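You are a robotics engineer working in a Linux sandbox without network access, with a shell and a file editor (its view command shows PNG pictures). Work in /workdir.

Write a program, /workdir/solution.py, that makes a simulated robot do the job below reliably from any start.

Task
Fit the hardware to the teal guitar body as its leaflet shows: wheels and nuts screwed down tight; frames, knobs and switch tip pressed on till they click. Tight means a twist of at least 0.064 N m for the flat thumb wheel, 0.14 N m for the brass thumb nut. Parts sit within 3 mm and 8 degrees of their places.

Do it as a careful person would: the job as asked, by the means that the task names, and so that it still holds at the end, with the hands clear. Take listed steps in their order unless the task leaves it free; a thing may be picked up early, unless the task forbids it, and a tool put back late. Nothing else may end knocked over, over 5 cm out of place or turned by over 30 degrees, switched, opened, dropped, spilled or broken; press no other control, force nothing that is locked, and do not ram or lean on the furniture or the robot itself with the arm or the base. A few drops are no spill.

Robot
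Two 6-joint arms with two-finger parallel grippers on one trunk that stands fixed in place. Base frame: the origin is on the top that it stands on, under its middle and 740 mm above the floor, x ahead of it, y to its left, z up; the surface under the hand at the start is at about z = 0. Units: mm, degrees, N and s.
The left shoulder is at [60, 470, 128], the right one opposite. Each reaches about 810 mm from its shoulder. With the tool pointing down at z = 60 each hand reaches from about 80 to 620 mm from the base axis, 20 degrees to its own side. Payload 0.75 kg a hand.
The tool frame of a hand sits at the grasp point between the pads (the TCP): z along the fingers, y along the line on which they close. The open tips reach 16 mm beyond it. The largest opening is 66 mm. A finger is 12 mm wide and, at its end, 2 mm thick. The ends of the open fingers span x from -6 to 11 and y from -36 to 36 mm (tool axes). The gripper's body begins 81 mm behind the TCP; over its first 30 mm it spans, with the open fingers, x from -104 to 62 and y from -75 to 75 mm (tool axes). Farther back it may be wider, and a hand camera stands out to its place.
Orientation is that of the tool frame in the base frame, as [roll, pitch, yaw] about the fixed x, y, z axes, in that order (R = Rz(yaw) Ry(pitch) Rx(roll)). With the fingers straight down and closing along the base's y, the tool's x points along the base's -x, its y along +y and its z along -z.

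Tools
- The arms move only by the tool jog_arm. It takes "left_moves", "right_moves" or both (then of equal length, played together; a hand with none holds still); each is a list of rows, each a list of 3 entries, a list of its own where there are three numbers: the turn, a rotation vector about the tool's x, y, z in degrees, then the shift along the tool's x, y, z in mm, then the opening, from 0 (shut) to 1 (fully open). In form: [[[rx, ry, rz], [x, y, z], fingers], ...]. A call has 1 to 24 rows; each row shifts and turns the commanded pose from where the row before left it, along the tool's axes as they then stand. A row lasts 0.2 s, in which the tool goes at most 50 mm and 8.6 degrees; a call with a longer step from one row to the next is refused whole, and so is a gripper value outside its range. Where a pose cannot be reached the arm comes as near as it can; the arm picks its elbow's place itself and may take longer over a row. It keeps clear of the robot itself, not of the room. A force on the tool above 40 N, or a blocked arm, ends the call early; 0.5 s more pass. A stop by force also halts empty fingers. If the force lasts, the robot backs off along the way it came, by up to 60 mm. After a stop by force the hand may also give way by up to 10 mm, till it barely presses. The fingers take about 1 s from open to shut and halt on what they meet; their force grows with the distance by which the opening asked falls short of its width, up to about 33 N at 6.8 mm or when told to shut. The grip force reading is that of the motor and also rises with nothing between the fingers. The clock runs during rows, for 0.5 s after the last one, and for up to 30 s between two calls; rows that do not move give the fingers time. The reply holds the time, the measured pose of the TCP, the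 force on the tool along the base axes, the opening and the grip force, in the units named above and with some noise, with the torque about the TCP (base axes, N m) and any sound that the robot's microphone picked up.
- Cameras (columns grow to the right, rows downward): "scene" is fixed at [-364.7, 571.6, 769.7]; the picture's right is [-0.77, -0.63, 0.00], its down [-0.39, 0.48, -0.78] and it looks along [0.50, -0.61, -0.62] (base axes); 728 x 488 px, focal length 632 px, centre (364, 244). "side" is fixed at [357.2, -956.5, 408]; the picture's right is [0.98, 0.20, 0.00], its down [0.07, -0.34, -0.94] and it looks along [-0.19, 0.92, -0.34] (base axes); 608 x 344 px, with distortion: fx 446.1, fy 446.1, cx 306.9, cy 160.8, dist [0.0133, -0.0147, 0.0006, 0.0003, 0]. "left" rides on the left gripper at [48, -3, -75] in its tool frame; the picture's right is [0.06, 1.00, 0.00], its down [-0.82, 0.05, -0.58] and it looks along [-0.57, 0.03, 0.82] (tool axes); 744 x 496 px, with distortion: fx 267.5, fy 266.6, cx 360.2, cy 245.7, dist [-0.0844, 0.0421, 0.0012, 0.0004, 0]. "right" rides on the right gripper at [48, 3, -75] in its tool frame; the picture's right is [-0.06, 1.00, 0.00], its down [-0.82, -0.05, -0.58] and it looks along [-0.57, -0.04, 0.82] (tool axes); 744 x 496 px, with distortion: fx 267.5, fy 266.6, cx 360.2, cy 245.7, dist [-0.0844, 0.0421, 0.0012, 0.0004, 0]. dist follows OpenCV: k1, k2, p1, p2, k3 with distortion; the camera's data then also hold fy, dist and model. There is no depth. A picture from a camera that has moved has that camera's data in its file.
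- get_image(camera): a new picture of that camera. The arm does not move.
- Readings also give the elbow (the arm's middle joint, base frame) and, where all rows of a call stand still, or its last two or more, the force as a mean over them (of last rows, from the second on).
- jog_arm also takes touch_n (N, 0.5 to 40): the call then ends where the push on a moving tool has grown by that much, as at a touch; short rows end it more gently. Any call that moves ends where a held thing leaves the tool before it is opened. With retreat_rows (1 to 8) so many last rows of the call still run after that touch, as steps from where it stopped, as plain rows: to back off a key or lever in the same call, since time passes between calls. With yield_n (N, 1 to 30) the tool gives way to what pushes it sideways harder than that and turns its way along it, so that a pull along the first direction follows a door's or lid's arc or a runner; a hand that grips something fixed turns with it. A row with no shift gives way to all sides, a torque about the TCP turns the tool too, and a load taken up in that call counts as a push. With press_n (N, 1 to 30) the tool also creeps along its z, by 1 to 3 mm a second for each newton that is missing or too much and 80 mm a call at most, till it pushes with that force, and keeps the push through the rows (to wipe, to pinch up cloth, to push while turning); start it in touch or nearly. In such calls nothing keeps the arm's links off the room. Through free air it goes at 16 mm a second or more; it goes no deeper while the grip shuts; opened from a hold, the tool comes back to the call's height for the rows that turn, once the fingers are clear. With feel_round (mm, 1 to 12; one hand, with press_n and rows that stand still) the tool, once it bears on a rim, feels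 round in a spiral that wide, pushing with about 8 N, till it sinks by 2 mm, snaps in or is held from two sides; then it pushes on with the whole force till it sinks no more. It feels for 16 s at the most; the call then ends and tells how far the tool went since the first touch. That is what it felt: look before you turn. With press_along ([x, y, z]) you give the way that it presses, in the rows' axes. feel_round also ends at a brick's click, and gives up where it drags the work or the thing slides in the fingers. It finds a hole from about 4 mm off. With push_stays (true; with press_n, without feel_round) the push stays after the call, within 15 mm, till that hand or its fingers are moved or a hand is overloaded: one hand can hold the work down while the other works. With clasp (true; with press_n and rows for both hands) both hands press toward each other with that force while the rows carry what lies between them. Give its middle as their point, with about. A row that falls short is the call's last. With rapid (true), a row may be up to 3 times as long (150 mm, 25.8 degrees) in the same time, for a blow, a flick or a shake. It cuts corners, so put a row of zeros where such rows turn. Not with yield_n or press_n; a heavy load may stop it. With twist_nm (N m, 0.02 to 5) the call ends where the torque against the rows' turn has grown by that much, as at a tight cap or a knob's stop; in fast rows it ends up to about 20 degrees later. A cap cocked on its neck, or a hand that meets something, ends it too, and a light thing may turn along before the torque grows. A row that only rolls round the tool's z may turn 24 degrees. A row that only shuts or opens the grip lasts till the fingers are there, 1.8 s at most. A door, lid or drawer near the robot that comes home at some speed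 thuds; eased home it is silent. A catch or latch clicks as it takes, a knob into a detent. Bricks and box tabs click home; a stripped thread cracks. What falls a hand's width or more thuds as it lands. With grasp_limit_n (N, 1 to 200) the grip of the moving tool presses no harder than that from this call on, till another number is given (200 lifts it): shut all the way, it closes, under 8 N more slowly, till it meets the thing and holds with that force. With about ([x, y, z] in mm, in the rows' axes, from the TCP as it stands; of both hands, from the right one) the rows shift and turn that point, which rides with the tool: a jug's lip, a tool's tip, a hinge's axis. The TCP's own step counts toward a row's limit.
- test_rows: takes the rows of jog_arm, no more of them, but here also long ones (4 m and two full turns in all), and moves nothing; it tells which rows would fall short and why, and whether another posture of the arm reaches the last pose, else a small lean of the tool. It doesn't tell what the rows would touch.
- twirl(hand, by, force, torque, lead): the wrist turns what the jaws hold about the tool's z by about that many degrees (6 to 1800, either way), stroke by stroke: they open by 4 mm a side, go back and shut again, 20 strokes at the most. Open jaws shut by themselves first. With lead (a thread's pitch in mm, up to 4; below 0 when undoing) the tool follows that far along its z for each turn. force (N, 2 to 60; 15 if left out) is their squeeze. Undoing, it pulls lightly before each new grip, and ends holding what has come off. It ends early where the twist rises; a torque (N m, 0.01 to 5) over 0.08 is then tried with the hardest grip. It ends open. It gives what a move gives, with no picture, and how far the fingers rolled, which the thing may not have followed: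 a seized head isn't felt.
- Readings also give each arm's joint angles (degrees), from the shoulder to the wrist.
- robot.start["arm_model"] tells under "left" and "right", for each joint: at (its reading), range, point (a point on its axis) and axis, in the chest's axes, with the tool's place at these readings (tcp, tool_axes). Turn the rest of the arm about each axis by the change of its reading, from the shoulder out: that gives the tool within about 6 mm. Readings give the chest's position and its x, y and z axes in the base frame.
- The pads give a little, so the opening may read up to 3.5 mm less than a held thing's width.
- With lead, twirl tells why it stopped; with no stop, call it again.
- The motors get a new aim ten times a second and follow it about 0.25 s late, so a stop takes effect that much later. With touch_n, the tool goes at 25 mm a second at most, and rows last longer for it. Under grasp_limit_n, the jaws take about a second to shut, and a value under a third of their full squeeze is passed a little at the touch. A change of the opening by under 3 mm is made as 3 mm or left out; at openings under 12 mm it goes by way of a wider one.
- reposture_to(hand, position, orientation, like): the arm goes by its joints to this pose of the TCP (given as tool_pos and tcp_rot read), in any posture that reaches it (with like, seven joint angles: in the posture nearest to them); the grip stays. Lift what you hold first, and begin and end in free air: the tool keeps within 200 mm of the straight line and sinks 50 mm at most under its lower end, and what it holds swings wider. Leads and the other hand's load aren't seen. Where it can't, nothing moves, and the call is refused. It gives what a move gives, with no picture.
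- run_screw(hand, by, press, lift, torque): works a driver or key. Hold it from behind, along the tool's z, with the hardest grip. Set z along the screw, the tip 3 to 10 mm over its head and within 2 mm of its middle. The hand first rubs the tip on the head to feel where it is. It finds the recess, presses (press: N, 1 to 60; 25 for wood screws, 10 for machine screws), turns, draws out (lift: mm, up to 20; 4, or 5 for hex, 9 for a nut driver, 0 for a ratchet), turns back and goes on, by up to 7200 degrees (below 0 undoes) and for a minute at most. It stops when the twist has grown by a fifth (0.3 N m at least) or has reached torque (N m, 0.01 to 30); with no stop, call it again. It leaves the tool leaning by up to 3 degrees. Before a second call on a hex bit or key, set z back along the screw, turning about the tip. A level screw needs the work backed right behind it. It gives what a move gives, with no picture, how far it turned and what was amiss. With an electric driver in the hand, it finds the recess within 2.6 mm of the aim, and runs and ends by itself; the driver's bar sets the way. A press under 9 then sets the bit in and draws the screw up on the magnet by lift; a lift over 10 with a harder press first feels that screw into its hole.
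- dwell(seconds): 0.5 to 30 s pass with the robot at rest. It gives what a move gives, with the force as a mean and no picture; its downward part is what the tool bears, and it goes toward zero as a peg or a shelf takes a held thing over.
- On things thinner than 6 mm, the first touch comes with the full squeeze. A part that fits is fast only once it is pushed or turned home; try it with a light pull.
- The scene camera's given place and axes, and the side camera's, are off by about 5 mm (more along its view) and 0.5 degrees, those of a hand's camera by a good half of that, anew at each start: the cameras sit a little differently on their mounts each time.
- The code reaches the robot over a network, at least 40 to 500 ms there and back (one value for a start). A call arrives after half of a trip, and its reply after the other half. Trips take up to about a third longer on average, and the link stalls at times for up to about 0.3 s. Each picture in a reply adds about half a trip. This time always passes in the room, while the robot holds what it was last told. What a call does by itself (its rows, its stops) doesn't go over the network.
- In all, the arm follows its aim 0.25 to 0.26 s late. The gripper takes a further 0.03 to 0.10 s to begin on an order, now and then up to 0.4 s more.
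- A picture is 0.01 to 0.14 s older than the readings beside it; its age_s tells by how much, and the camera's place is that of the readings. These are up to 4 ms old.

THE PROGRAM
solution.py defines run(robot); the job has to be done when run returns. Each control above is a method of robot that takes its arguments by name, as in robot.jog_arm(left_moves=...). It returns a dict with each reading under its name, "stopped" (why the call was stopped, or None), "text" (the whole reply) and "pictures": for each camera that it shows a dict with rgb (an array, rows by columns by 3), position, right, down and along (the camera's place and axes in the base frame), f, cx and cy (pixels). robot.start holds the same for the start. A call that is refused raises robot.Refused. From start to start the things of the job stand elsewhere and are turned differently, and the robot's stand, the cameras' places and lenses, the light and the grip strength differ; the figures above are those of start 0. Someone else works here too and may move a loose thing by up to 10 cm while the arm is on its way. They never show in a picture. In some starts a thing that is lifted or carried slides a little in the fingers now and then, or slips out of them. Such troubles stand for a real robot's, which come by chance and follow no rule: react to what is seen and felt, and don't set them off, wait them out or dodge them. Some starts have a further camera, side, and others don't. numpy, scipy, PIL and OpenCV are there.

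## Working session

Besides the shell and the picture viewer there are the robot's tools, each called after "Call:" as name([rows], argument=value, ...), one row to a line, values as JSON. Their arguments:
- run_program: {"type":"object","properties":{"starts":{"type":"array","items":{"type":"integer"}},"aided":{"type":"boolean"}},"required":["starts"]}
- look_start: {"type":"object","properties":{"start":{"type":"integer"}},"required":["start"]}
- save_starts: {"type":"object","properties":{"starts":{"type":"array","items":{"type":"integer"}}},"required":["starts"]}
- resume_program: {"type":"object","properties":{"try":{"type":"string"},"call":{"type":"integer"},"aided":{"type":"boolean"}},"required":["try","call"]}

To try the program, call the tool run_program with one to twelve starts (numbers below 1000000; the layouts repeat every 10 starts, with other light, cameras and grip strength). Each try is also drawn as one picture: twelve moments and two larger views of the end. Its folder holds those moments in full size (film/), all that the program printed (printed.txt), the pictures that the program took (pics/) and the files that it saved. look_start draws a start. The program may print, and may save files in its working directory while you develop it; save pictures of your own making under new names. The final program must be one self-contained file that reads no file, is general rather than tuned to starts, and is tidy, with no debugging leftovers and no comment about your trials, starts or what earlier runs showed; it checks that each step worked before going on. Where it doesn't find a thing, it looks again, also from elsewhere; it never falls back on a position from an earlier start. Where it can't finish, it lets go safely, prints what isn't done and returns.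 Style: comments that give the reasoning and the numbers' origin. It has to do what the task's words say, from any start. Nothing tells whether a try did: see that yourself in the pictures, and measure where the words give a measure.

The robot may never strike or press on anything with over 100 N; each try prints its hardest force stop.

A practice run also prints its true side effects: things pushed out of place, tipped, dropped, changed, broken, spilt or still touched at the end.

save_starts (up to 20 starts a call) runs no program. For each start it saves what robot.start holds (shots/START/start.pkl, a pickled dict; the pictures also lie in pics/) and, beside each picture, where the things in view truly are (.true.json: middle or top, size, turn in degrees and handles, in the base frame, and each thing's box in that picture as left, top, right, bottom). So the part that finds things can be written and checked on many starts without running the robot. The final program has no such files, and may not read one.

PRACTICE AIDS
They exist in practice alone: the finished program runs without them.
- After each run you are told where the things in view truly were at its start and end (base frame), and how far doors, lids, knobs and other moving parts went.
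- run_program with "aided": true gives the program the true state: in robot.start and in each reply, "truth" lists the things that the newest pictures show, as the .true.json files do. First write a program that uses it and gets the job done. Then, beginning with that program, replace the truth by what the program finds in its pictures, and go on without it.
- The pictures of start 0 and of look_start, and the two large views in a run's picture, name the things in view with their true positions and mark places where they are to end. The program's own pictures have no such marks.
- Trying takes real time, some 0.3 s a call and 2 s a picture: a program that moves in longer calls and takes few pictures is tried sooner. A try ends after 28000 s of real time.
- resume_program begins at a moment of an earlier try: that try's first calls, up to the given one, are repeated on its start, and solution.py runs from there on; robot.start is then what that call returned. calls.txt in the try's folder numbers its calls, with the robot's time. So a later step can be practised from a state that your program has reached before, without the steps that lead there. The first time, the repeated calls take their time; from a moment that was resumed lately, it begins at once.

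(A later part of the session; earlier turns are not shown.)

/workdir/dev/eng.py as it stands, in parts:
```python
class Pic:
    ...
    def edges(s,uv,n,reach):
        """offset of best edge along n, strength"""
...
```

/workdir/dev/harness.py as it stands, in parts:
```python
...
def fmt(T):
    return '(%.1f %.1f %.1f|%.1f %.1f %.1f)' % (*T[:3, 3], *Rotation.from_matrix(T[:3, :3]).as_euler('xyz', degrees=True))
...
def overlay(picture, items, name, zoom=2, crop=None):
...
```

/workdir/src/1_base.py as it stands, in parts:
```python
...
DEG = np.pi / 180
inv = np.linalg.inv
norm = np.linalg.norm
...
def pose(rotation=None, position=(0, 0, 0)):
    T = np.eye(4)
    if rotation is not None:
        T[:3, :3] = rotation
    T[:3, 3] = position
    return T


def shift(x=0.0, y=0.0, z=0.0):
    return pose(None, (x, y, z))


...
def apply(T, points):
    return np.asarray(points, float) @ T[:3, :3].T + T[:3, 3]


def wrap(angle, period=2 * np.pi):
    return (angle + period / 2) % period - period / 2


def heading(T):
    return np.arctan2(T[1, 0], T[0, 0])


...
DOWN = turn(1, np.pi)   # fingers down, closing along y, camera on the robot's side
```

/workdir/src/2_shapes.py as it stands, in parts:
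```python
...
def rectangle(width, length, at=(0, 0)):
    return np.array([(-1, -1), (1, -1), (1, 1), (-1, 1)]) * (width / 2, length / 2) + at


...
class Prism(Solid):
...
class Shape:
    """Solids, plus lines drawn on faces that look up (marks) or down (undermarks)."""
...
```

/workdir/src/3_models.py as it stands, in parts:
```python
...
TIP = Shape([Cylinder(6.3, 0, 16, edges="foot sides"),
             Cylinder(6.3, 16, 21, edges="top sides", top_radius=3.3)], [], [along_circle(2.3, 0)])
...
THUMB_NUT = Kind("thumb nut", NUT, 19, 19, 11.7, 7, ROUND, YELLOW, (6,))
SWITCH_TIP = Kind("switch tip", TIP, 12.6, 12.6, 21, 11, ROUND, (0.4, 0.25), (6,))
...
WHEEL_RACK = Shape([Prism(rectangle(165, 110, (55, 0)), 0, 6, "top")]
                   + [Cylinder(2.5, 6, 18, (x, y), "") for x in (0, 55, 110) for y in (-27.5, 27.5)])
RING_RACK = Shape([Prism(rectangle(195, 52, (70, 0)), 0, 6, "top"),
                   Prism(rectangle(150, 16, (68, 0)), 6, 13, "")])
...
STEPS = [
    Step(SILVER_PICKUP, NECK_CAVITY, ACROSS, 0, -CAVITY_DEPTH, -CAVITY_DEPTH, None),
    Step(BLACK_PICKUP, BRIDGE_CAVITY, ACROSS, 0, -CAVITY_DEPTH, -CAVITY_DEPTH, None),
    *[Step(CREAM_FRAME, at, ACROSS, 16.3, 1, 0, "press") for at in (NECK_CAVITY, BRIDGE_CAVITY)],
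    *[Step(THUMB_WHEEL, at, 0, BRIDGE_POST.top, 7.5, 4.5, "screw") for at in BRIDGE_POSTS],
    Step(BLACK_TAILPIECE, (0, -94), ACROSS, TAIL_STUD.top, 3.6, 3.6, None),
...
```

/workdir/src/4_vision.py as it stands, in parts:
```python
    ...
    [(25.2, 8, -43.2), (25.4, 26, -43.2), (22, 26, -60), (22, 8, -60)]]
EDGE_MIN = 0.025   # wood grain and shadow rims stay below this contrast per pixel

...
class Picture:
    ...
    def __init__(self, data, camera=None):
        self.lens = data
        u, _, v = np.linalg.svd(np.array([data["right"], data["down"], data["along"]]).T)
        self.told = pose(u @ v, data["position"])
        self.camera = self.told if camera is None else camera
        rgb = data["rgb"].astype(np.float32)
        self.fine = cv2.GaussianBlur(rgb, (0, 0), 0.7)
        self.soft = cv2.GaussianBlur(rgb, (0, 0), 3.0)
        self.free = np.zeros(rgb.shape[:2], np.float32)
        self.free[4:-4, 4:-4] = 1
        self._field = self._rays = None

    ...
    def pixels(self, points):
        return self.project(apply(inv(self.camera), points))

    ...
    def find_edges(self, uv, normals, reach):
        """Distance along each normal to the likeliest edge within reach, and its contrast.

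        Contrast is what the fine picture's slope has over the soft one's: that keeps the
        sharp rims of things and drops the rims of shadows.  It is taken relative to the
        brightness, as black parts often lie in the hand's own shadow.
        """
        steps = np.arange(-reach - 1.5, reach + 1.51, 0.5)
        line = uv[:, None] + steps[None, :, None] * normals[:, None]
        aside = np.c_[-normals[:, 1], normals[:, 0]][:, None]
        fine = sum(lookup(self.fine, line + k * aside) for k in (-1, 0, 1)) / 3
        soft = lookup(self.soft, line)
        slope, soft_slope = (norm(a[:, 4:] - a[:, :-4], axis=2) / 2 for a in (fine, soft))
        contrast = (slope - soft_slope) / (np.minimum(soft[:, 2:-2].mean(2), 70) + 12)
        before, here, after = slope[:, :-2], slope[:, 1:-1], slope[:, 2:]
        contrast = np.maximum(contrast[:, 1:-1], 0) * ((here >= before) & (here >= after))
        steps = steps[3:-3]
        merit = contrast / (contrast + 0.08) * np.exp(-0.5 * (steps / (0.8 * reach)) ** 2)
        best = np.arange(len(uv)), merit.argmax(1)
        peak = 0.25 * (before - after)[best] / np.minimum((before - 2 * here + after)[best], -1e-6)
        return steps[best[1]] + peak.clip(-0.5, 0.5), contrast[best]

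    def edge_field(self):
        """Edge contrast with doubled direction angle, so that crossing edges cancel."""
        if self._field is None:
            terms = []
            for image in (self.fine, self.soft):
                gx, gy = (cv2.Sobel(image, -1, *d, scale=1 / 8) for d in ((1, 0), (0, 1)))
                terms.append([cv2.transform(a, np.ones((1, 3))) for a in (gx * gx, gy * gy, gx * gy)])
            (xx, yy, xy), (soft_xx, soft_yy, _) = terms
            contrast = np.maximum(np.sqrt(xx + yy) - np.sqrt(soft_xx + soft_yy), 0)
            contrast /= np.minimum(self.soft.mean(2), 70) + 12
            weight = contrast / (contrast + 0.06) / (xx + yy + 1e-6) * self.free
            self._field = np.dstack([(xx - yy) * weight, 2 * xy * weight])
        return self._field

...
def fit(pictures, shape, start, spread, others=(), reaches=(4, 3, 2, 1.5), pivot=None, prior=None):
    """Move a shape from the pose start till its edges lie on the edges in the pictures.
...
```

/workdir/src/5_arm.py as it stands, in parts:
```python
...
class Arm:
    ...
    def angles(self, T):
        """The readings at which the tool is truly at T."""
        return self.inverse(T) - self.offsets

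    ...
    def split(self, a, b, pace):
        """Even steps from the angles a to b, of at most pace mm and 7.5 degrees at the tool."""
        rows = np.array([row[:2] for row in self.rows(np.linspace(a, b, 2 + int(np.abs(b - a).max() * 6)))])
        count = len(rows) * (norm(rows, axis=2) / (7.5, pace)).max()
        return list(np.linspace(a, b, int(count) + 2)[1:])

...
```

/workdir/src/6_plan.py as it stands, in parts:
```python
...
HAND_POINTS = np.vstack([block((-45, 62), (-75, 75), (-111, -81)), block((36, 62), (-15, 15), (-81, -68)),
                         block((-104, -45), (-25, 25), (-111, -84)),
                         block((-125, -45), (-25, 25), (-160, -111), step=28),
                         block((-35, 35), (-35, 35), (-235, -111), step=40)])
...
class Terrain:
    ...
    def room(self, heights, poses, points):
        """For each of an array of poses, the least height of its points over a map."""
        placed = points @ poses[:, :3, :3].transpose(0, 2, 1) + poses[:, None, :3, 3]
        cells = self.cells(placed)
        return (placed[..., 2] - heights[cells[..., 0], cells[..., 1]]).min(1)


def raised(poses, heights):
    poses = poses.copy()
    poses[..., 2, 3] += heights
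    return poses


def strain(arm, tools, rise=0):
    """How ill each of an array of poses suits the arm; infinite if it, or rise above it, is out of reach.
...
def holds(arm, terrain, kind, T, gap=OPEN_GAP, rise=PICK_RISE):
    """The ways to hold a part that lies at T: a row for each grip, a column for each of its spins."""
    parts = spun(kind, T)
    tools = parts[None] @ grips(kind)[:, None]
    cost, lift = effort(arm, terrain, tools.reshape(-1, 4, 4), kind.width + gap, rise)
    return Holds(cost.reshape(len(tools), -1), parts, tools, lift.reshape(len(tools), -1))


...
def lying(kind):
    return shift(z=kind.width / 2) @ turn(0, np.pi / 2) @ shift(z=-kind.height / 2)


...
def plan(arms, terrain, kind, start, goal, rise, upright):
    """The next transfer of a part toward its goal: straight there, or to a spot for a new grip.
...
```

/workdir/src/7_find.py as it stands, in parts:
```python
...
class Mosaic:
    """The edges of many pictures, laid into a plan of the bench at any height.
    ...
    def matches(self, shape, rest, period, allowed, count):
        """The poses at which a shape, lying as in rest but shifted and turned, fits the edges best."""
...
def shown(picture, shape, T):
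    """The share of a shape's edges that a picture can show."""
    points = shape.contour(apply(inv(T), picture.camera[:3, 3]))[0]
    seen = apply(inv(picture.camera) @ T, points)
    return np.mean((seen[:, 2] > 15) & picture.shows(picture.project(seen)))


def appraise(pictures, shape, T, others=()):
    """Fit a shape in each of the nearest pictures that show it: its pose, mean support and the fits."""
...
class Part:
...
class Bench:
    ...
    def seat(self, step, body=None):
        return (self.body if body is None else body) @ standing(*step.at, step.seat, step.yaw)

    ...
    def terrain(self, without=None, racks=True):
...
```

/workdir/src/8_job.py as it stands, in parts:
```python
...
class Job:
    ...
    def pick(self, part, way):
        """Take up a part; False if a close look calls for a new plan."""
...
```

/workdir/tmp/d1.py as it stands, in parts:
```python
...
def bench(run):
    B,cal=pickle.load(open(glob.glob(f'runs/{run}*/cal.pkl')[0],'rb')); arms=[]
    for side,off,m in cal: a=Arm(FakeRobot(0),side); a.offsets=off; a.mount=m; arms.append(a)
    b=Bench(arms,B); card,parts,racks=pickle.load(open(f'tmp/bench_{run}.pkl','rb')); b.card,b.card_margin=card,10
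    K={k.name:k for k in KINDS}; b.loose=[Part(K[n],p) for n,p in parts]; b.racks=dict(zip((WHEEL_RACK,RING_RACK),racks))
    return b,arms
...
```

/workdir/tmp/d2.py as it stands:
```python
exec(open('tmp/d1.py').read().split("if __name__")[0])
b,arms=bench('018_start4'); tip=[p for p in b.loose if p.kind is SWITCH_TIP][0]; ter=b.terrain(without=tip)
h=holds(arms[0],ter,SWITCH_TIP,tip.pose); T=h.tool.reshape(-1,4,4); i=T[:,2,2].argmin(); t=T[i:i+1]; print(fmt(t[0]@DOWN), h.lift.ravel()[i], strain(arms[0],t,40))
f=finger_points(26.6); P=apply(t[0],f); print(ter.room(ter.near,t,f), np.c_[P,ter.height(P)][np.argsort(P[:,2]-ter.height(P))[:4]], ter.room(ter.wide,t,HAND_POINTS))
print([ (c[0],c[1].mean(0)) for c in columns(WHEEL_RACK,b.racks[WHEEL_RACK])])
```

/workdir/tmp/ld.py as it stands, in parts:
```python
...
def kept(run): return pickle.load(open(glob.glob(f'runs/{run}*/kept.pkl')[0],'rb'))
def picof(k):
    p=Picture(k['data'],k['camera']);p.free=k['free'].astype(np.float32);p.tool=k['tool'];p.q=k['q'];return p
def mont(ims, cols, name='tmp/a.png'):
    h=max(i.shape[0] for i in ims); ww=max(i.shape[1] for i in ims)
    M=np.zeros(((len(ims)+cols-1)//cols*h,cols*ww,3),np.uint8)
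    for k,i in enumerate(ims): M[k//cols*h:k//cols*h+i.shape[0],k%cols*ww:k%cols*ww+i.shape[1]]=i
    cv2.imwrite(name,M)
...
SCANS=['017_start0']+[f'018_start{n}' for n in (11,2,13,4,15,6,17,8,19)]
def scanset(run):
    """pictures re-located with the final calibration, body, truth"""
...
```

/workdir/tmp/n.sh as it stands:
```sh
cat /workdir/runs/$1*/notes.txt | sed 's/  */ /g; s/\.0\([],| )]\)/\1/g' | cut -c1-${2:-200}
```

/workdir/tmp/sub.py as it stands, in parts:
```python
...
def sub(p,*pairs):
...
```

```bash
cd /workdir && cat >> tmp/d2.py <<'E'
for i in np.nonzero(T[:,2,2]<-0.999)[0]:
    t=T[i:i+1]; print(fmt(t[0]@DOWN), h.lift.ravel()[i], strain(arms[0],t,40), arms[0].angles(t[0])/DEG, arms[0].angles(raised(t,40)[0])/DEG, ter.room(ter.near,t,f), ter.room(ter.wide,t,HAND_POINTS))
print(arms[0].shoulder, [ (c[0],c[1].mean(0)) for c in b.fixtures])
E
python3 tmp/d2.py | tail -4
```

```text
[(np.float64(6.0), array([ 408.12, -388.05], dtype=float32)), (np.float64(18.0), array([ 381.88, -332.53], dtype=float32)), (np.float64(18.0), array([ 436.87, -333.51], dtype=float32)), (np.float64(18.0), array([ 380.9 , -387.52], dtype=float32)), (np.float64(18.0), array([ 435.89, -388.5 ], dtype=float32)), (np.float64(18.0), array([ 379.92, -442.51], dtype=float32)), (np.float64(18.0), array([ 434.91, -443.49], dtype=float32))]
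(354.5 -423.7 24.4|-0.0 -0.0 -123.3) 0.0 [inf] [-70.14  72.35  11.55  -3.26  97.08  54.79] [-70.14  69.95  11.55  -3.26  99.48  54.79] [2.19] [74.37]
(357.8 -418.6 24.4|0.0 0.0 56.7) 0.0 [inf] [ -69.85   72.32   11.55   -3.26   97.11 -124.92] [ -69.85   69.91   11.55   -3.26   99.52 -124.92] [2.19] [86.41]
[ 59.9 469.9 127.9] [(75, array([-0.,  0.])), (500, array([-15.,  -0.])), (40, array([300., 675.])), (300, array([660., 700.])), (100, array([ 300., -750.])), (14, array([ 59.9, 469.9])), (300, array([ 59.9, 469.9])), (14, array([  59.9, -470.1])), (300, array([  59.9, -470.1]))]
```

```bash
cd /workdir && sed -i 's/arms\[0\]/arms[1]/g' tmp/d2.py && python3 tmp/d2.py | tail -3 | cut -c1-200; cat > tmp/d3.py <<'E'
exec(open('tmp/d1.py').read().split("if __name__")[0])
b,arms=bench('018_start4'); tip=[p for p in b.loose if p.kind is SWITCH_TIP][0]; step=STEPS[12]
tip.pose=pose(Rotation.from_euler('xyz',[90,0,-45.2],degrees=True).as_matrix(),(362.8,-413.7,12.2))
for extra in (0,1):
    if extra: b.loose.append(Part(THUMB_NUT,pose(Rotation.from_euler('xyz',[-90,-15,-78.5],degrees=True).as_matrix(),(328.2,-411.5,9.3))))
    ter=b.terrain(without=tip)
    h=holds(arms[1],ter,SWITCH_TIP,tip.pose); print(np.isfinite(h.cost).sum(), h.cost.min())
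    w=plan(arms,ter,SWITCH_TIP,tip.pose,b.seat(step),40,False); print(w.cost,fmt(w.goal),fmt(w.pick@DOWN))
E
python3 tmp/d3.py;  tmp/n.sh 020_start4 200 | grep "^\[80[0-9]\]"
```

```text
(354.5 -423.7 24.4|-0.0 -0.0 -123.3) 0.0 [0.11] [  8.82   2.82 129.27   0.49  48.02 130.26] [  8.82  -2.29 126.04   0.49  56.36 130.26] [2.19] [74.37]
(357.8 -418.6 24.4|0.0 0.0 56.7) 0.0 [0.01] [  9.66   3.46 128.41   0.49  48.24 -48.9 ] [  9.66  -1.59 125.2    0.49  56.5  -48.9 ] [2.19] [86.41]
[  59.9 -470.1  127.9] [(75, array([-0.,  0.])), (500, array([-15.,  -0.])), (40, array([300., 675.])), (300, array([660., 700.])), (100, array([ 300., -750.])), (14, array([ 59.9, 469.9])), (300, arr
72 0.008615585519710674
8.830772610866376 (431.4 97.6 49.3|-0.0 -0.0 -60.2) (347.8 -428.6 20.3|-0.0 40.0 -135.2)
0 inf
inf (431.4 97.6 49.3|-0.0 0.0 -0.2) (363.7 -412.9 9.2|-44.8 90.0 0.0)
[801] lower 7 [ 0.06 -0.29 -6.2 ] [ 1.11 -2.97 8.01]
[803] lower 7 [-0.1 0. -6.2] [-0.6 -0.39 7.86]
[803] lowered [-0.3 -0.3 -6.2] of 5.8 T[265, 41] yaw -90 tilt 0 z [49, 52]
[807] body (0.30 0.47 -0.22|-0.08 0.02 0.04) 0.93 248
[807] inspect (-0.04 0.35 -0.51|-0.13 -0.65 -0.56) 0.95 154 T[264, 42] yaw -91 tilt 0 z [49, 52]
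[807] ===== 12 switch tip 0
[807] plan switch tip right inf (362.8 -413.7 12.2|90 -0 -45.2) tool (363.6 -412.8 9.2|-177.2 90 -132.4) True
[807] TROUBLE it lies where no hand can take it
[809] ===== 12 switch tip 1
[809] plan switch tip right inf (362.8 -413.7 12.2|90 -0 -45.2) tool (363.6 -412.8 9.2|-177.2 90 -132.4) True
[809] TROUBLE it lies where no hand can take it<sys>:0: UserWarning: Gimbal lock detected. Setting third angle to zero since it is not possible to uniquely determine all angles.
```

```bash
cd /workdir
cat > tmp/d4.py <<'E'
exec(open('tmp/ld.py').read())
for run in ['020_start0','020_start2','020_start4','018_start11','018_start13','018_start15','018_start6','018_start17','018_start8','018_start19']:
  K=kept(run)
  for k in (K[3],K[len(K)//2+1],K[-1])[::2]:
    p=picof(k); rgb=k['data']['rgb'].astype(np.float32); b=p.soft.mean(2)
    gx=(p.fine[:,2:]-p.fine[:,:-2]); gx=cv2.blur(gx,(1,3)); sl=norm(gx,axis=2)/2
    gs=norm(p.soft[:,2:]-p.soft[:,:-2],axis=2)/2
    res=np.abs(p.fine-cv2.GaussianBlur(p.fine,(0,0),1.2)).mean(2)
    s=''
    for lo,hi in((0,15),(15,30),(30,60),(60,120),(120,250)):
        m=(b>=lo)&(b<hi); m2=m[:,1:-1]
        s+=' | %.2f %.2f'%(np.median(res[m]),np.median((sl-gs)[m2])) if m.sum()>500 else ' |    -    '
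    print(run,k['n'],'all %.2f'%np.median(res),s)
E
python3 tmp/d4.py
```

```text
020_start0 154 all 0.24  | 0.21 0.23 | 0.31 0.21 | 0.30 0.23 | 0.23 0.23 | 0.57 0.14
020_start0 287 all 0.26  | 0.21 0.23 | 0.27 0.23 | 0.46 0.22 | 0.29 0.21 | 0.29 0.03
020_start2 157 all 0.33  | 0.27 0.33 | 0.31 0.25 | 0.50 0.27 | 0.33 0.24 | 0.43 0.20
020_start2 907 all 0.26  | 0.22 0.24 | 0.29 0.12 | 0.41 0.25 | 0.27 0.25 | 0.43 -0.03
020_start4 157 all 0.46  | 0.41 0.52 | 0.52 0.41 | 0.61 0.44 | 0.48 0.49 | 1.27 0.24
020_start4 939 all 0.45  | 0.41 0.51 | 0.49 0.48 | 0.51 0.50 | 0.44 0.42 | 0.50 0.16
018_start11 16 all 0.57  | 0.47 0.60 | 0.58 0.42 | 0.66 0.58 | 0.61 0.51 | 0.70 0.43
018_start11 122 all 0.28  | 0.21 0.22 | 0.31 0.13 | 0.51 0.23 | 0.29 0.19 | 8.41 2.46
018_start13 16 all 0.39  | 0.31 0.36 | 0.37 0.23 | 0.42 0.31 | 0.44 0.27 | 0.57 0.25
018_start13 122 all 0.57  | 0.46 0.53 | 0.54 0.53 | 0.97 0.54 | 0.58 0.55 | 0.84 0.61
018_start15 16 all 0.23  | 0.17 0.19 | 0.22 0.10 | 0.26 0.16 | 0.27 0.14 | 0.37 0.11
018_start15 122 all 0.46  | 0.37 0.42 | 0.42 0.38 | 0.67 0.36 | 0.48 0.39 | 0.49 0.36
018_start6 16 all 0.63  | 0.51 0.66 | 0.61 0.44 | 0.69 0.62 | 0.70 0.55 | 0.81 0.45
018_start6 122 all 0.28  | 0.20 0.20 | 0.33 0.10 | 0.72 0.23 | 0.29 0.18 | 6.78 4.01
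018_start17 16 all 0.25  | 0.19 0.20 | 0.26 0.11 | 0.32 0.20 | 0.29 0.15 | 0.31 0.10
018_start17 122 all 0.25  | 0.20 0.20 | 0.40 0.15 | 0.47 0.20 | 0.26 0.18 |    -    
018_start8 16 all 0.68  | 0.56 0.74 | 0.61 0.55 | 0.71 0.67 | 0.74 0.60 | 0.93 0.54
018_start8 122 all 0.59  | 0.47 0.57 | 0.56 0.53 | 1.02 0.55 | 0.60 0.54 | 0.65 0.58
018_start19 16 all 0.49  | 0.39 0.49 | 0.43 0.34 | 0.54 0.43 | 0.53 0.38 | 0.67 0.31
018_start19 122 all 0.72  | 0.59 0.72 | 0.70 0.69 | 1.09 0.74 | 0.73 0.69 | 0.77 0.71
```

```bash
cd /workdir && python3 - <<'E'
exec(open('tmp/sub.py').read())
sub('src/4_vision.py',
"""        self.free = np.zeros(rgb.shape[:2], np.float32)
""","""        # The slope that the sensor's grain alone makes, which in the dark would pass for edges.
        self.grain = GRAIN * np.median(np.abs(self.fine - cv2.GaussianBlur(self.fine, (0, 0), 1.2)).mean(2))
        self.free = np.zeros(rgb.shape[:2], np.float32)
""",
"contrast = (slope - soft_slope) / (np","contrast = (slope - soft_slope - self.grain) / (np",
"np.sqrt(soft_xx + soft_yy), 0)","np.sqrt(soft_xx + soft_yy) - self.grain, 0)",
"EDGE_MIN = 0.025 ","GRAIN = 2.0\nEDGE_MIN = 0.025 ")
E
cat tmp/sub.py; cat > tmp/d5.py <<'E'
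exec(open('tmp/ld.py').read())
import re as _re
def items(run):
    L=open(f'runs/{run}/notes.txt').read().split('\n'); kinds={}; cur=None
    for l in L:
        m=_re.match(r'\[(\d+)\] +(.*)',l)
        if not m: continue
        if m[2].startswith('====='): cur=STEPS[int(m[2].split()[1])].kind
        kinds[int(m[1])]=kinds.get(int(m[1]),cur)
    return [(kinds[k['n']],k) for k in kept(run) if k['tag']=='spot']
if __name__=='__main__':
  R=[(run,kind,k) for run in [os.path.basename(d) for d in sorted(glob.glob('runs/019*')+glob.glob('runs/020*'))] for kind,k in items(run)]
  for G,E_ in((0,.025),(1.5,.02),(2,.015),(2.5,.012),(3,.01)):
    GRAIN=G;EDGE_MIN=E_; S={}
    for run,kind,k in R:
        f=fit([picof(k)],kind.shape,k['P'],(1,1,1,.01,.01,.01),reaches=(2,1.5))
        bad=run=='020_start4' and k['n'] in(710,712,720,738)
        S.setdefault('BAD' if bad else kind.name,[]).append(f.support)
    print(G,E_,' '.join(f"{''.join(w[0] for w in n.split())}:{np.percentile(v,5):.2f}/{np.median(v):.2f}" for n,v in S.items() if n!='BAD'),np.array(S['BAD']))
E
python3 tmp/d5.py
```

```text
import os; os.chdir('/workdir')
def sub(p,*pairs):
    s=open(p).read()
    for a,b in zip(pairs[::2],pairs[1::2]):
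        if isinstance(a,tuple):
            i=s.index(a[0]); j=s.index(a[1],i) if a[1] else len(s); s=s[:i]+b+s[j:]
        else:
            assert a in s,a; s=s.replace(a,b)
    open(p,'w').write(s)
0 0.025 sp:0.62/0.72 bp:0.95/0.97 pf:0.73/0.80 tw:0.84/0.97 t:0.86/0.92 b:0.93/0.96 tn:0.31/0.94 sr:0.79/0.86 p:0.99/1.00 st:0.70/0.88 bk:0.69/0.78 gk:0.61/0.71 [0.67 0.59 0.48 0.56]
1.5 0.02 sp:0.63/0.70 bp:0.95/0.96 pf:0.72/0.80 tw:0.83/0.96 t:0.85/0.91 b:0.93/0.96 tn:0.21/0.93 sr:0.78/0.84 p:0.99/1.00 st:0.70/0.86 bk:0.66/0.76 gk:0.61/0.71 [0.3  0.26 0.28 0.56]
2 0.015 sp:0.63/0.70 bp:0.95/0.96 pf:0.73/0.80 tw:0.83/0.96 t:0.85/0.91 b:0.93/0.96 tn:0.20/0.93 sr:0.79/0.84 p:0.99/1.00 st:0.70/0.86 bk:0.64/0.76 gk:0.61/0.71 [0.23 0.21 0.28 0.57]
2.5 0.012 sp:0.63/0.70 bp:0.95/0.96 pf:0.73/0.80 tw:0.81/0.95 t:0.85/0.91 b:0.93/0.96 tn:0.19/0.93 sr:0.79/0.84 p:0.99/1.00 st:0.70/0.86 bk:0.62/0.74 gk:0.61/0.71 [0.16 0.16 0.24 0.57]
3 0.01 sp:0.63/0.70 bp:0.95/0.96 pf:0.73/0.79 tw:0.80/0.95 t:0.85/0.90 b:0.93/0.96 tn:0.20/0.92 sr:0.79/0.84 p:0.99/1.00 st:0.70/0.86 bk:0.59/0.73 gk:0.61/0.71 [0.08 0.08 0.19 0.57]
```

```bash
cd /workdir && python3 - <<'E'
exec(open('tmp/sub.py').read())
sub('src/4_vision.py',"GRAIN = 2.0\nEDGE_MIN = 0.025   # wood grain and shadow rims stay below this contrast per pixel",
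"EDGE_MIN = 0.015   # wood grain and shadow rims stay below this contrast per pixel",
"self.grain = GRAIN * np","self.grain = 2.5 * np")
E
time python3 tmp/t5.py; grep -h "tip" tmp/cand_018_start6.txt; grep -h nut tmp/cand_018_start15.txt
```

```text
017_start0 18s card (523.2 42.8 0.0|0.0 0.0 1.9) missing []
    tip (208.9 -313.3 6.2|90.0 0.0 -120.5)  0.59 0.15 4  0.55 0.15 4  0.68 0.15 4 ) 0.7 0.16 4  0.56 0.16 4  0.72 0.16 4 racks (385.5 -303.3 0.0|0.0 0.0 -93.7) (431.2 233.2 0.0|0.0 0.0 88.8)
018_start11 17s card (536.0 7.1 0.0|0.0 0.0 -0.6) missing []
    ?? black knob black guitar knob [ 5.95 -2.39  5.87]
    tip (587.5 -305.3 6.3|90.0 0.0 -168.8) ) 0.74 0.4 4  0.73 0.41 4  0.73 0.41 4 4) 0.8 0.4 4 ) 0.8 0.39 4 ) 0.8 0.39 4 racks (389.3 -309.5 0.0|0.0 0.0 -90.6) (451.2 243.5 0.0|0.0 0.0 90.2)
018_start2 17s card (515.6 -26.5 0.0|0.0 0.0 0.8) missing []
    ?? black knob black guitar knob [ 0.71 -0.45  5.75]
    tip (248.9 -282.5 6.3|90.0 0.0 -107.6)  0.51 0.12 4  0.54 0.13 4  0.56 0.13 4  0.58 0.14 4  0.57 0.07 4 ) 0.6 0.17 4  0.55 0.13 4  0.66 0.18 4 ) 0.6 0.13 4 racks (392.9 -305.8 0.0|0.0 0.0 -89.6) (496.5 251.1 0.0|0.0 0.0 92.1)
018_start13 17s card (508.5 -62.3 0.0|0.0 0.0 0.6) missing []
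    tip (319.2 -393.5 6.1|90.0 0.0 -164.0)  0.57 0.32 4  0.65 0.05 4  0.61 0.03 4 ) 0.5 0.37 4 racks (382.0 -309.6 0.0|0.0 0.0 -90.0) (438.4 224.5 0.0|0.0 0.0 87.0)
018_start4 17s card (517.5 -16.6 0.0|0.0 0.0 2.1) missing []
    tip (362.2 -412.0 12.2|90.0 0.0 -33.3) ) 0.5 0.03 4  0.69 0.01 4  0.51 0.02 4 ) 0.5 0.16 4 racks (409.4 -333.0 0.0|0.0 0.0 -91.0) (481.2 265.9 0.0|0.0 0.0 63.1)
018_start15 21s card (525.7 57.7 0.0|0.0 0.0 -0.4) missing []
    tip (81.8 -293.7 6.2|90.0 -0.0 -58.1)  0.61 0.03 4  0.62 0.03 4  0.66 0.03 4  0.71 0.03 4
    ?? thumb nut brass thumb nut [-0.85 -3.77  6.97] racks (389.9 -309.5 0.0|0.0 0.0 -90.6) (439.6 224.0 0.0|0.0 0.0 91.1)
018_start6 17s card (520.7 -35.8 0.0|0.0 0.0 -1.0) missing []
    ?? gold knob gold guitar knob [-1.79 -9.3   5.59]
    tip (160.6 96.6 12.3|89.9 0.0 -36.0) ) 0.52 0.0 4  0.56 0.03 4  0.52 0.13 4 ) 0.54 0.4 4 racks (386.0 -350.9 0.0|0.0 0.0 -82.2) (371.2 229.7 0.0|0.0 0.0 63.5)
018_start17 17s card (527.2 -32.0 0.0|0.0 0.0 -1.8) missing []
    ?? black knob black guitar knob [7.84 3.45 5.77]
    tip (155.0 -250.3 6.2|90.0 0.0 -133.0)  0.53 0.04 4  0.57 0.04 4  0.53 0.05 4  0.54 0.04 4  0.53 0.04 4  0.56 0.04 4  0.72 0.03 4  0.72 0.04 4  0.75 0.04 4  0.72 0.04 4  0.68 0.03 4  0.75 0.04 4 racks (411.2 -322.7 0.0|0.0 0.0 -79.2) (448.7 267.1 0.0|0.0 0.0 85.2)
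018_start8 16s card (516.0 -25.4 0.0|0.0 0.0 -0.5) missing []
    ?? black knob black guitar knob [-5.92 -1.79  5.84]
    ?? black knob black guitar knob [-4.71  0.66  5.63]
    tip (512.9 -282.4 6.2|90.0 0.0 -150.9)  0.55 0.07 4  0.52 0.08 4  0.54 0.06 4  0.56 0.06 4  0.54 0.06 4 ) 0.6 0.08 4  0.55 0.06 4 racks (352.9 -317.2 0.0|0.0 0.0 -86.8) (518.4 262.6 0.0|0.0 0.0 116.0)
018_start19 16s card (524.8 -28.1 0.0|0.0 0.0 2.2) missing []
    ?? thumb nut brass thumb nut [-9.01 -4.59  5.8 ]
    tip (97.9 -365.4 12.2|90.0 0.0 90.7) ) 0.6 0.44 4  0.51 0.45 4  0.59 0.45 4  0.52 0.18 4  0.64 0.44 4  0.67 0.43 4  0.66 0.43 4  0.66 0.44 4  0.59 0.15 4 ) 0.5 0.19 4 racks (351.8 -334.9 0.0|0.0 0.0 -93.3) (502.9 251.1 0.0|0.0 0.0 68.3)
   cand switch tip (100.3 148.2 12.3|89.9 -0.0 -44.0) 0.52 0.0 4
   cand switch tip (160.6 96.6 12.3|89.9 0.0 -36.0) 0.56 0.03 4
   cand switch tip (85.8 271.1 12.2|89.9 0.0 43.0) 0.52 0.13 4
   cand switch tip (383.1 199.8 6.2|90.0 -0.0 -107.8) 0.54 0.4 4
   cand thumb nut (519.6 -188.3 5.8|-0.0 0.0 0.0) 0.77 0.2 4
   cand thumb nut (523.0 -184.5 0.2|0.1 0.0 -0.0) 0.84 0.2 4
   cand thumb nut (326.0 -448.7 2.9|18.0 0.0 149.6) 0.53 0.21 3
   cand thumb nut (332.1 -444.8 5.0|32.0 -0.1 -81.2) 0.87 0.2 3
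real	1m45.480s
user	3m3.001s
sys	0m1.217s
```

View /workdir/tmp/a.png

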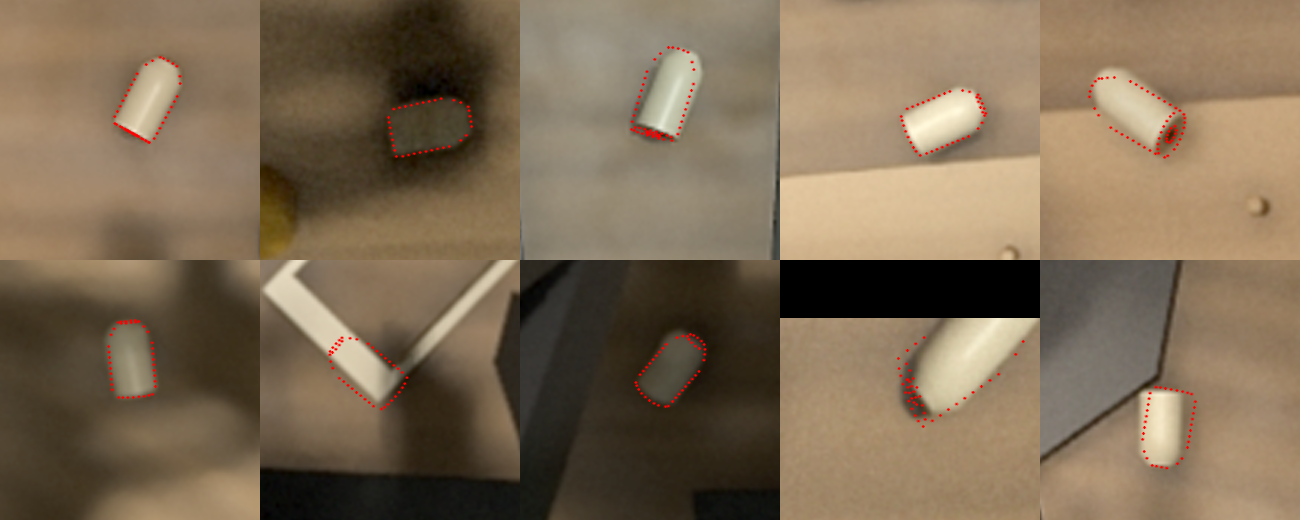

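```bash
cd /workdir && cat > tmp/d6.py <<'E'
exec(open('tmp/ld.py').read())
P,B,T,arms=scanset('018_start6'); P=[p for p in P if p.tag=='scan']
at=np.array([176,-287,6.]); near=sorted(P,key=lambda p:norm(p.camera[:3,3]-at))[:6]; ims=[]
for p in near:
    u,v=p.pixels(at[None])[0].astype(int); big=np.pad(overlay(p,[],'',3),((130,130),(130,130),(0,0))); ims.append(big[3*v:3*v+260,3*u:3*u+260])
mont(ims,6)
m=Mosaic(P)
for Tm in m.matches(TIP,lying(SWITCH_TIP),2*np.pi,lambda a:norm(a-at[:2],axis=1)<40,6):
    T2,s,f=appraise(P,TIP,Tm); print(fmt(Tm),fmt(T2),round(s,2),[round(x.support,2) for _,x in f])
WR=Shape([Prism(rectangle(165, 110), 0, 6, "top")]); RR=Shape([Prism(rectangle(195, 52), 0, 6, "top"),Prism(rectangle(150, 16), 6, 13, "")])
for run in SCANS:
    P,B,T,arms=scanset(run); P=[p for p in P if p.tag=='scan']; m=Mosaic(P); s=run
    card,parts,racks=pickle.load(open(f'tmp/bench_{run}.pkl','rb'))
    for sh,old,c in((WR,racks[0],55),(RR,racks[1],70)):
        s+=' || '
        for Tm in m.matches(sh,np.eye(4),np.pi,lambda a:a[:,0]>-1e9,3):
            T2,su,f=appraise(P,sh,Tm); d=inv(old@shift(c))@T2; s+=' (%.0f %.0f %.0f) %.2f/%d'%(*d[:2,3],wrap(heading(d),np.pi)/DEG,su,len(f))
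    print(s)
E
python3 tmp/d6.py
```

```text
(175.9 -284.7 6.3|90.0 0.0 59.6) (177.3 -284.5 6.3|90.0 -0.0 59.3) 0.43 [np.float64(0.46), np.float64(0.5), np.float64(0.49), np.float64(0.28)]
(176.0 -286.9 6.3|90.0 0.0 89.4) (175.9 -287.4 6.2|90.0 0.0 89.0) 0.53 [np.float64(0.62), np.float64(0.49), np.float64(0.61), np.float64(0.4)]
(177.4 -283.2 6.3|90.0 0.0 59.6) (178.0 -283.3 6.3|90.0 -0.0 61.1) 0.48 [np.float64(0.44), np.float64(0.48), np.float64(0.51), np.float64(0.5)]
(176.4 -285.7 6.3|90.0 0.0 74.5) (176.5 -284.8 6.3|90.0 0.0 74.7) 0.55 [np.float64(0.54), np.float64(0.54), np.float64(0.65), np.float64(0.45)]
(176.0 -288.4 6.3|90.0 0.0 89.4) (175.8 -288.0 6.3|90.0 -0.0 89.5) 0.45 [np.float64(0.56), np.float64(0.39), np.float64(0.59), np.float64(0.26)]
(198.5 -288.8 6.3|90.0 0.0 -91.9) (196.3 -288.8 6.3|90.0 0.0 -93.6) 0.63 [np.float64(0.85), np.float64(0.55), np.float64(0.54), np.float64(0.59)]
017_start0 ||  (3 -4 -0) 0.75/4 (144 -299 49) 0.34/2 (-25 -4 3) 0.43/4 ||  (-6 1 1) 0.82/4 (-653 66 -3) 0.51/4 (19 115 -67) 0.37/4
018_start11 ||  (5 -6 -2) 0.61/4 (119 -298 47) 0.34/3 (-655 127 -8) 0.36/4 ||  (-3 1 1) 0.91/4 (-25 0 1) 0.84/4 (-3 -11 8) 0.29/4
018_start2 ||  (6 -4 -3) 0.47/4 (119 -313 45) 0.33/3 (-206 158 -0) 0.00/0 ||  (-2 1 1) 0.78/4 (-536 -97 89) 0.58/3 (-318 382 66) 0.25/3
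018_start13 ||  (3 -4 -0) 0.71/4 (118 -311 45) 0.42/1 (-182 262 2) 0.00/0 ||  (-2 1 0) 0.70/4 (-524 -188 -86) 0.54/3 (-2 9 -7) 0.26/4
018_start4 ||  (4 -6 -1) 0.68/4 (98 -328 45) 0.45/2 (-658 -91 5) 0.36/4 ||  (-2 2 1) 0.82/4 (-217 -91 36) 0.27/1 (-434 -336 -69) 0.57/3
018_start15 ||  (4 -1 -1) 0.54/4 (120 -314 44) 0.31/2 (-31 -3 0) 0.58/4 ||  (-11 1 1) 0.85/4 (-2 1 1) 0.86/4 (-139 -123 -1) 0.38/4
018_start6 ||  (4 -1 -1) 0.70/3 (36 -326 37) 0.40/3 (-218 187 -8) 0.00/0 ||  (-7 1 0) 0.85/4 (-369 -415 -64) 0.59/4 (-2 9 -7) 0.23/4
018_start17 ||  (4 -5 -1) 0.71/4 (-668 71 -10) 0.34/4 (39 -346 36) 0.47/2 ||  (-2 -0 -1) 0.73/4 (-2 8 -8) 0.22/4 (32 131 10) 0.27/2
018_start8 ||  (3 -4 0) 0.51/4 (91 -289 43) 0.50/1 (-41 -4 -1) 0.38/4 ||  (-7 1 1) 0.80/4 (-3 110 -14) 0.21/4 (-532 126 63) 0.49/3
018_start19 ||  (4 -4 -0) 0.75/3 (109 -272 51) 0.37/2 (-504 170 5) 0.00/0 ||  (-2 1 1) 0.79/4 (-455 -273 -67) 0.59/3 (-468 -277 -74) 0.57/3
```

View /workdir/tmp/a.png

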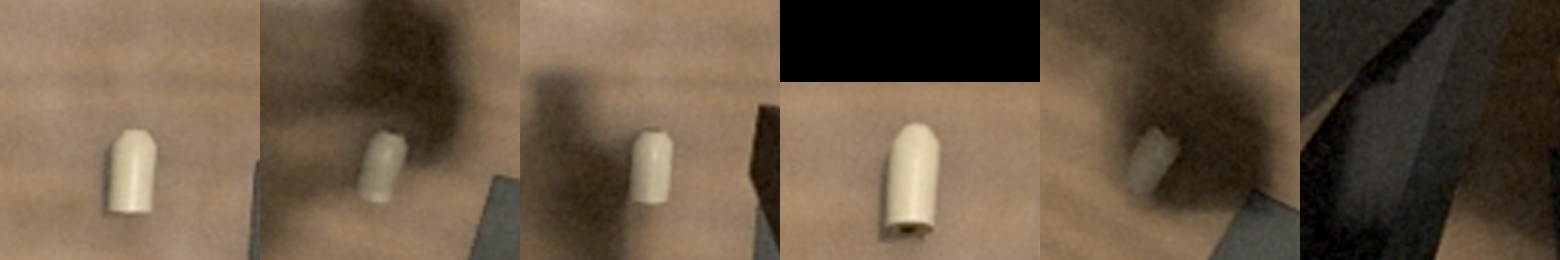

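```bash
cd /workdir && cat > tmp/d7.py <<'E'
exec(open('tmp/ld.py').read())
D=[]
for run in SCANS[::2]:
    P,B,T,arms=scanset(run); P=[p for p in P if p.tag=='scan']; card,parts,racks=pickle.load(open(f'tmp/bench_{run}.pkl','rb')); D.append((P,racks))
def score(sh,i,c):
    out=[]
    for P,racks in D:
        T=racks[i]@shift(*c); near=[p for p in sorted(P,key=lambda p:norm(p.camera[:3,3]-T[:3,3]))[:8] if shown(p,sh,T)>.8][:3]
        for p in near:
            out.append(fit([p],sh,T,(5,5,.3,.003,.003,.05),reaches=(10,7,5,3,2,1.5)).support)
    return np.mean(out)
for L in (160,162.5,165,167.5,170): print(L,[round(score(Shape([Prism(rectangle(L,W),0,6,'top')]),0,(58,-4)),2) for W in (105,107.5,110,112.5,115)])
for L in (186,190,194,198,202,206): print(L,[round(score(Shape([Prism(rectangle(L,W),0,6,'top')]),1,(66,1)),2) for W in (48,50,52,54)])
ims=[]
for P,racks in D[:3]:
  for i,sh in enumerate((WHEEL_RACK,RING_RACK)):
    at=apply(racks[i],(60,0,6)); p=[p for p in sorted(P,key=lambda p:norm(p.camera[:3,3]-at))[:8] if shown(p,sh,racks[i])>.8][0]
    u,v=p.pixels(at[None])[0].astype(int); big=np.pad(overlay(p,[(sh,racks[i])],'',2),((250,250),(250,250),(0,0))); ims.append(big[2*v:2*v+500,2*u:2*u+500])
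mont(ims,3)
E
python3 tmp/d7.py | sed 's/np.float64//g'
```

```text
160 [(0.66), (0.57), (0.54), (0.55), (0.54)]
162.5 [(0.66), (0.58), (0.55), (0.53), (0.53)]
165 [(0.67), (0.56), (0.59), (0.57), (0.54)]
167.5 [(0.79), (0.69), (0.7), (0.64), (0.66)]
170 [(0.75), (0.66), (0.69), (0.68), (0.65)]
186 [(0.61), (0.57), (0.82), (0.71)]
190 [(0.64), (0.61), (0.85), (0.76)]
194 [(0.58), (0.57), (0.8), (0.75)]
198 [(0.58), (0.56), (0.77), (0.73)]
202 [(0.57), (0.56), (0.77), (0.7)]
206 [(0.56), (0.53), (0.72), (0.68)]
```

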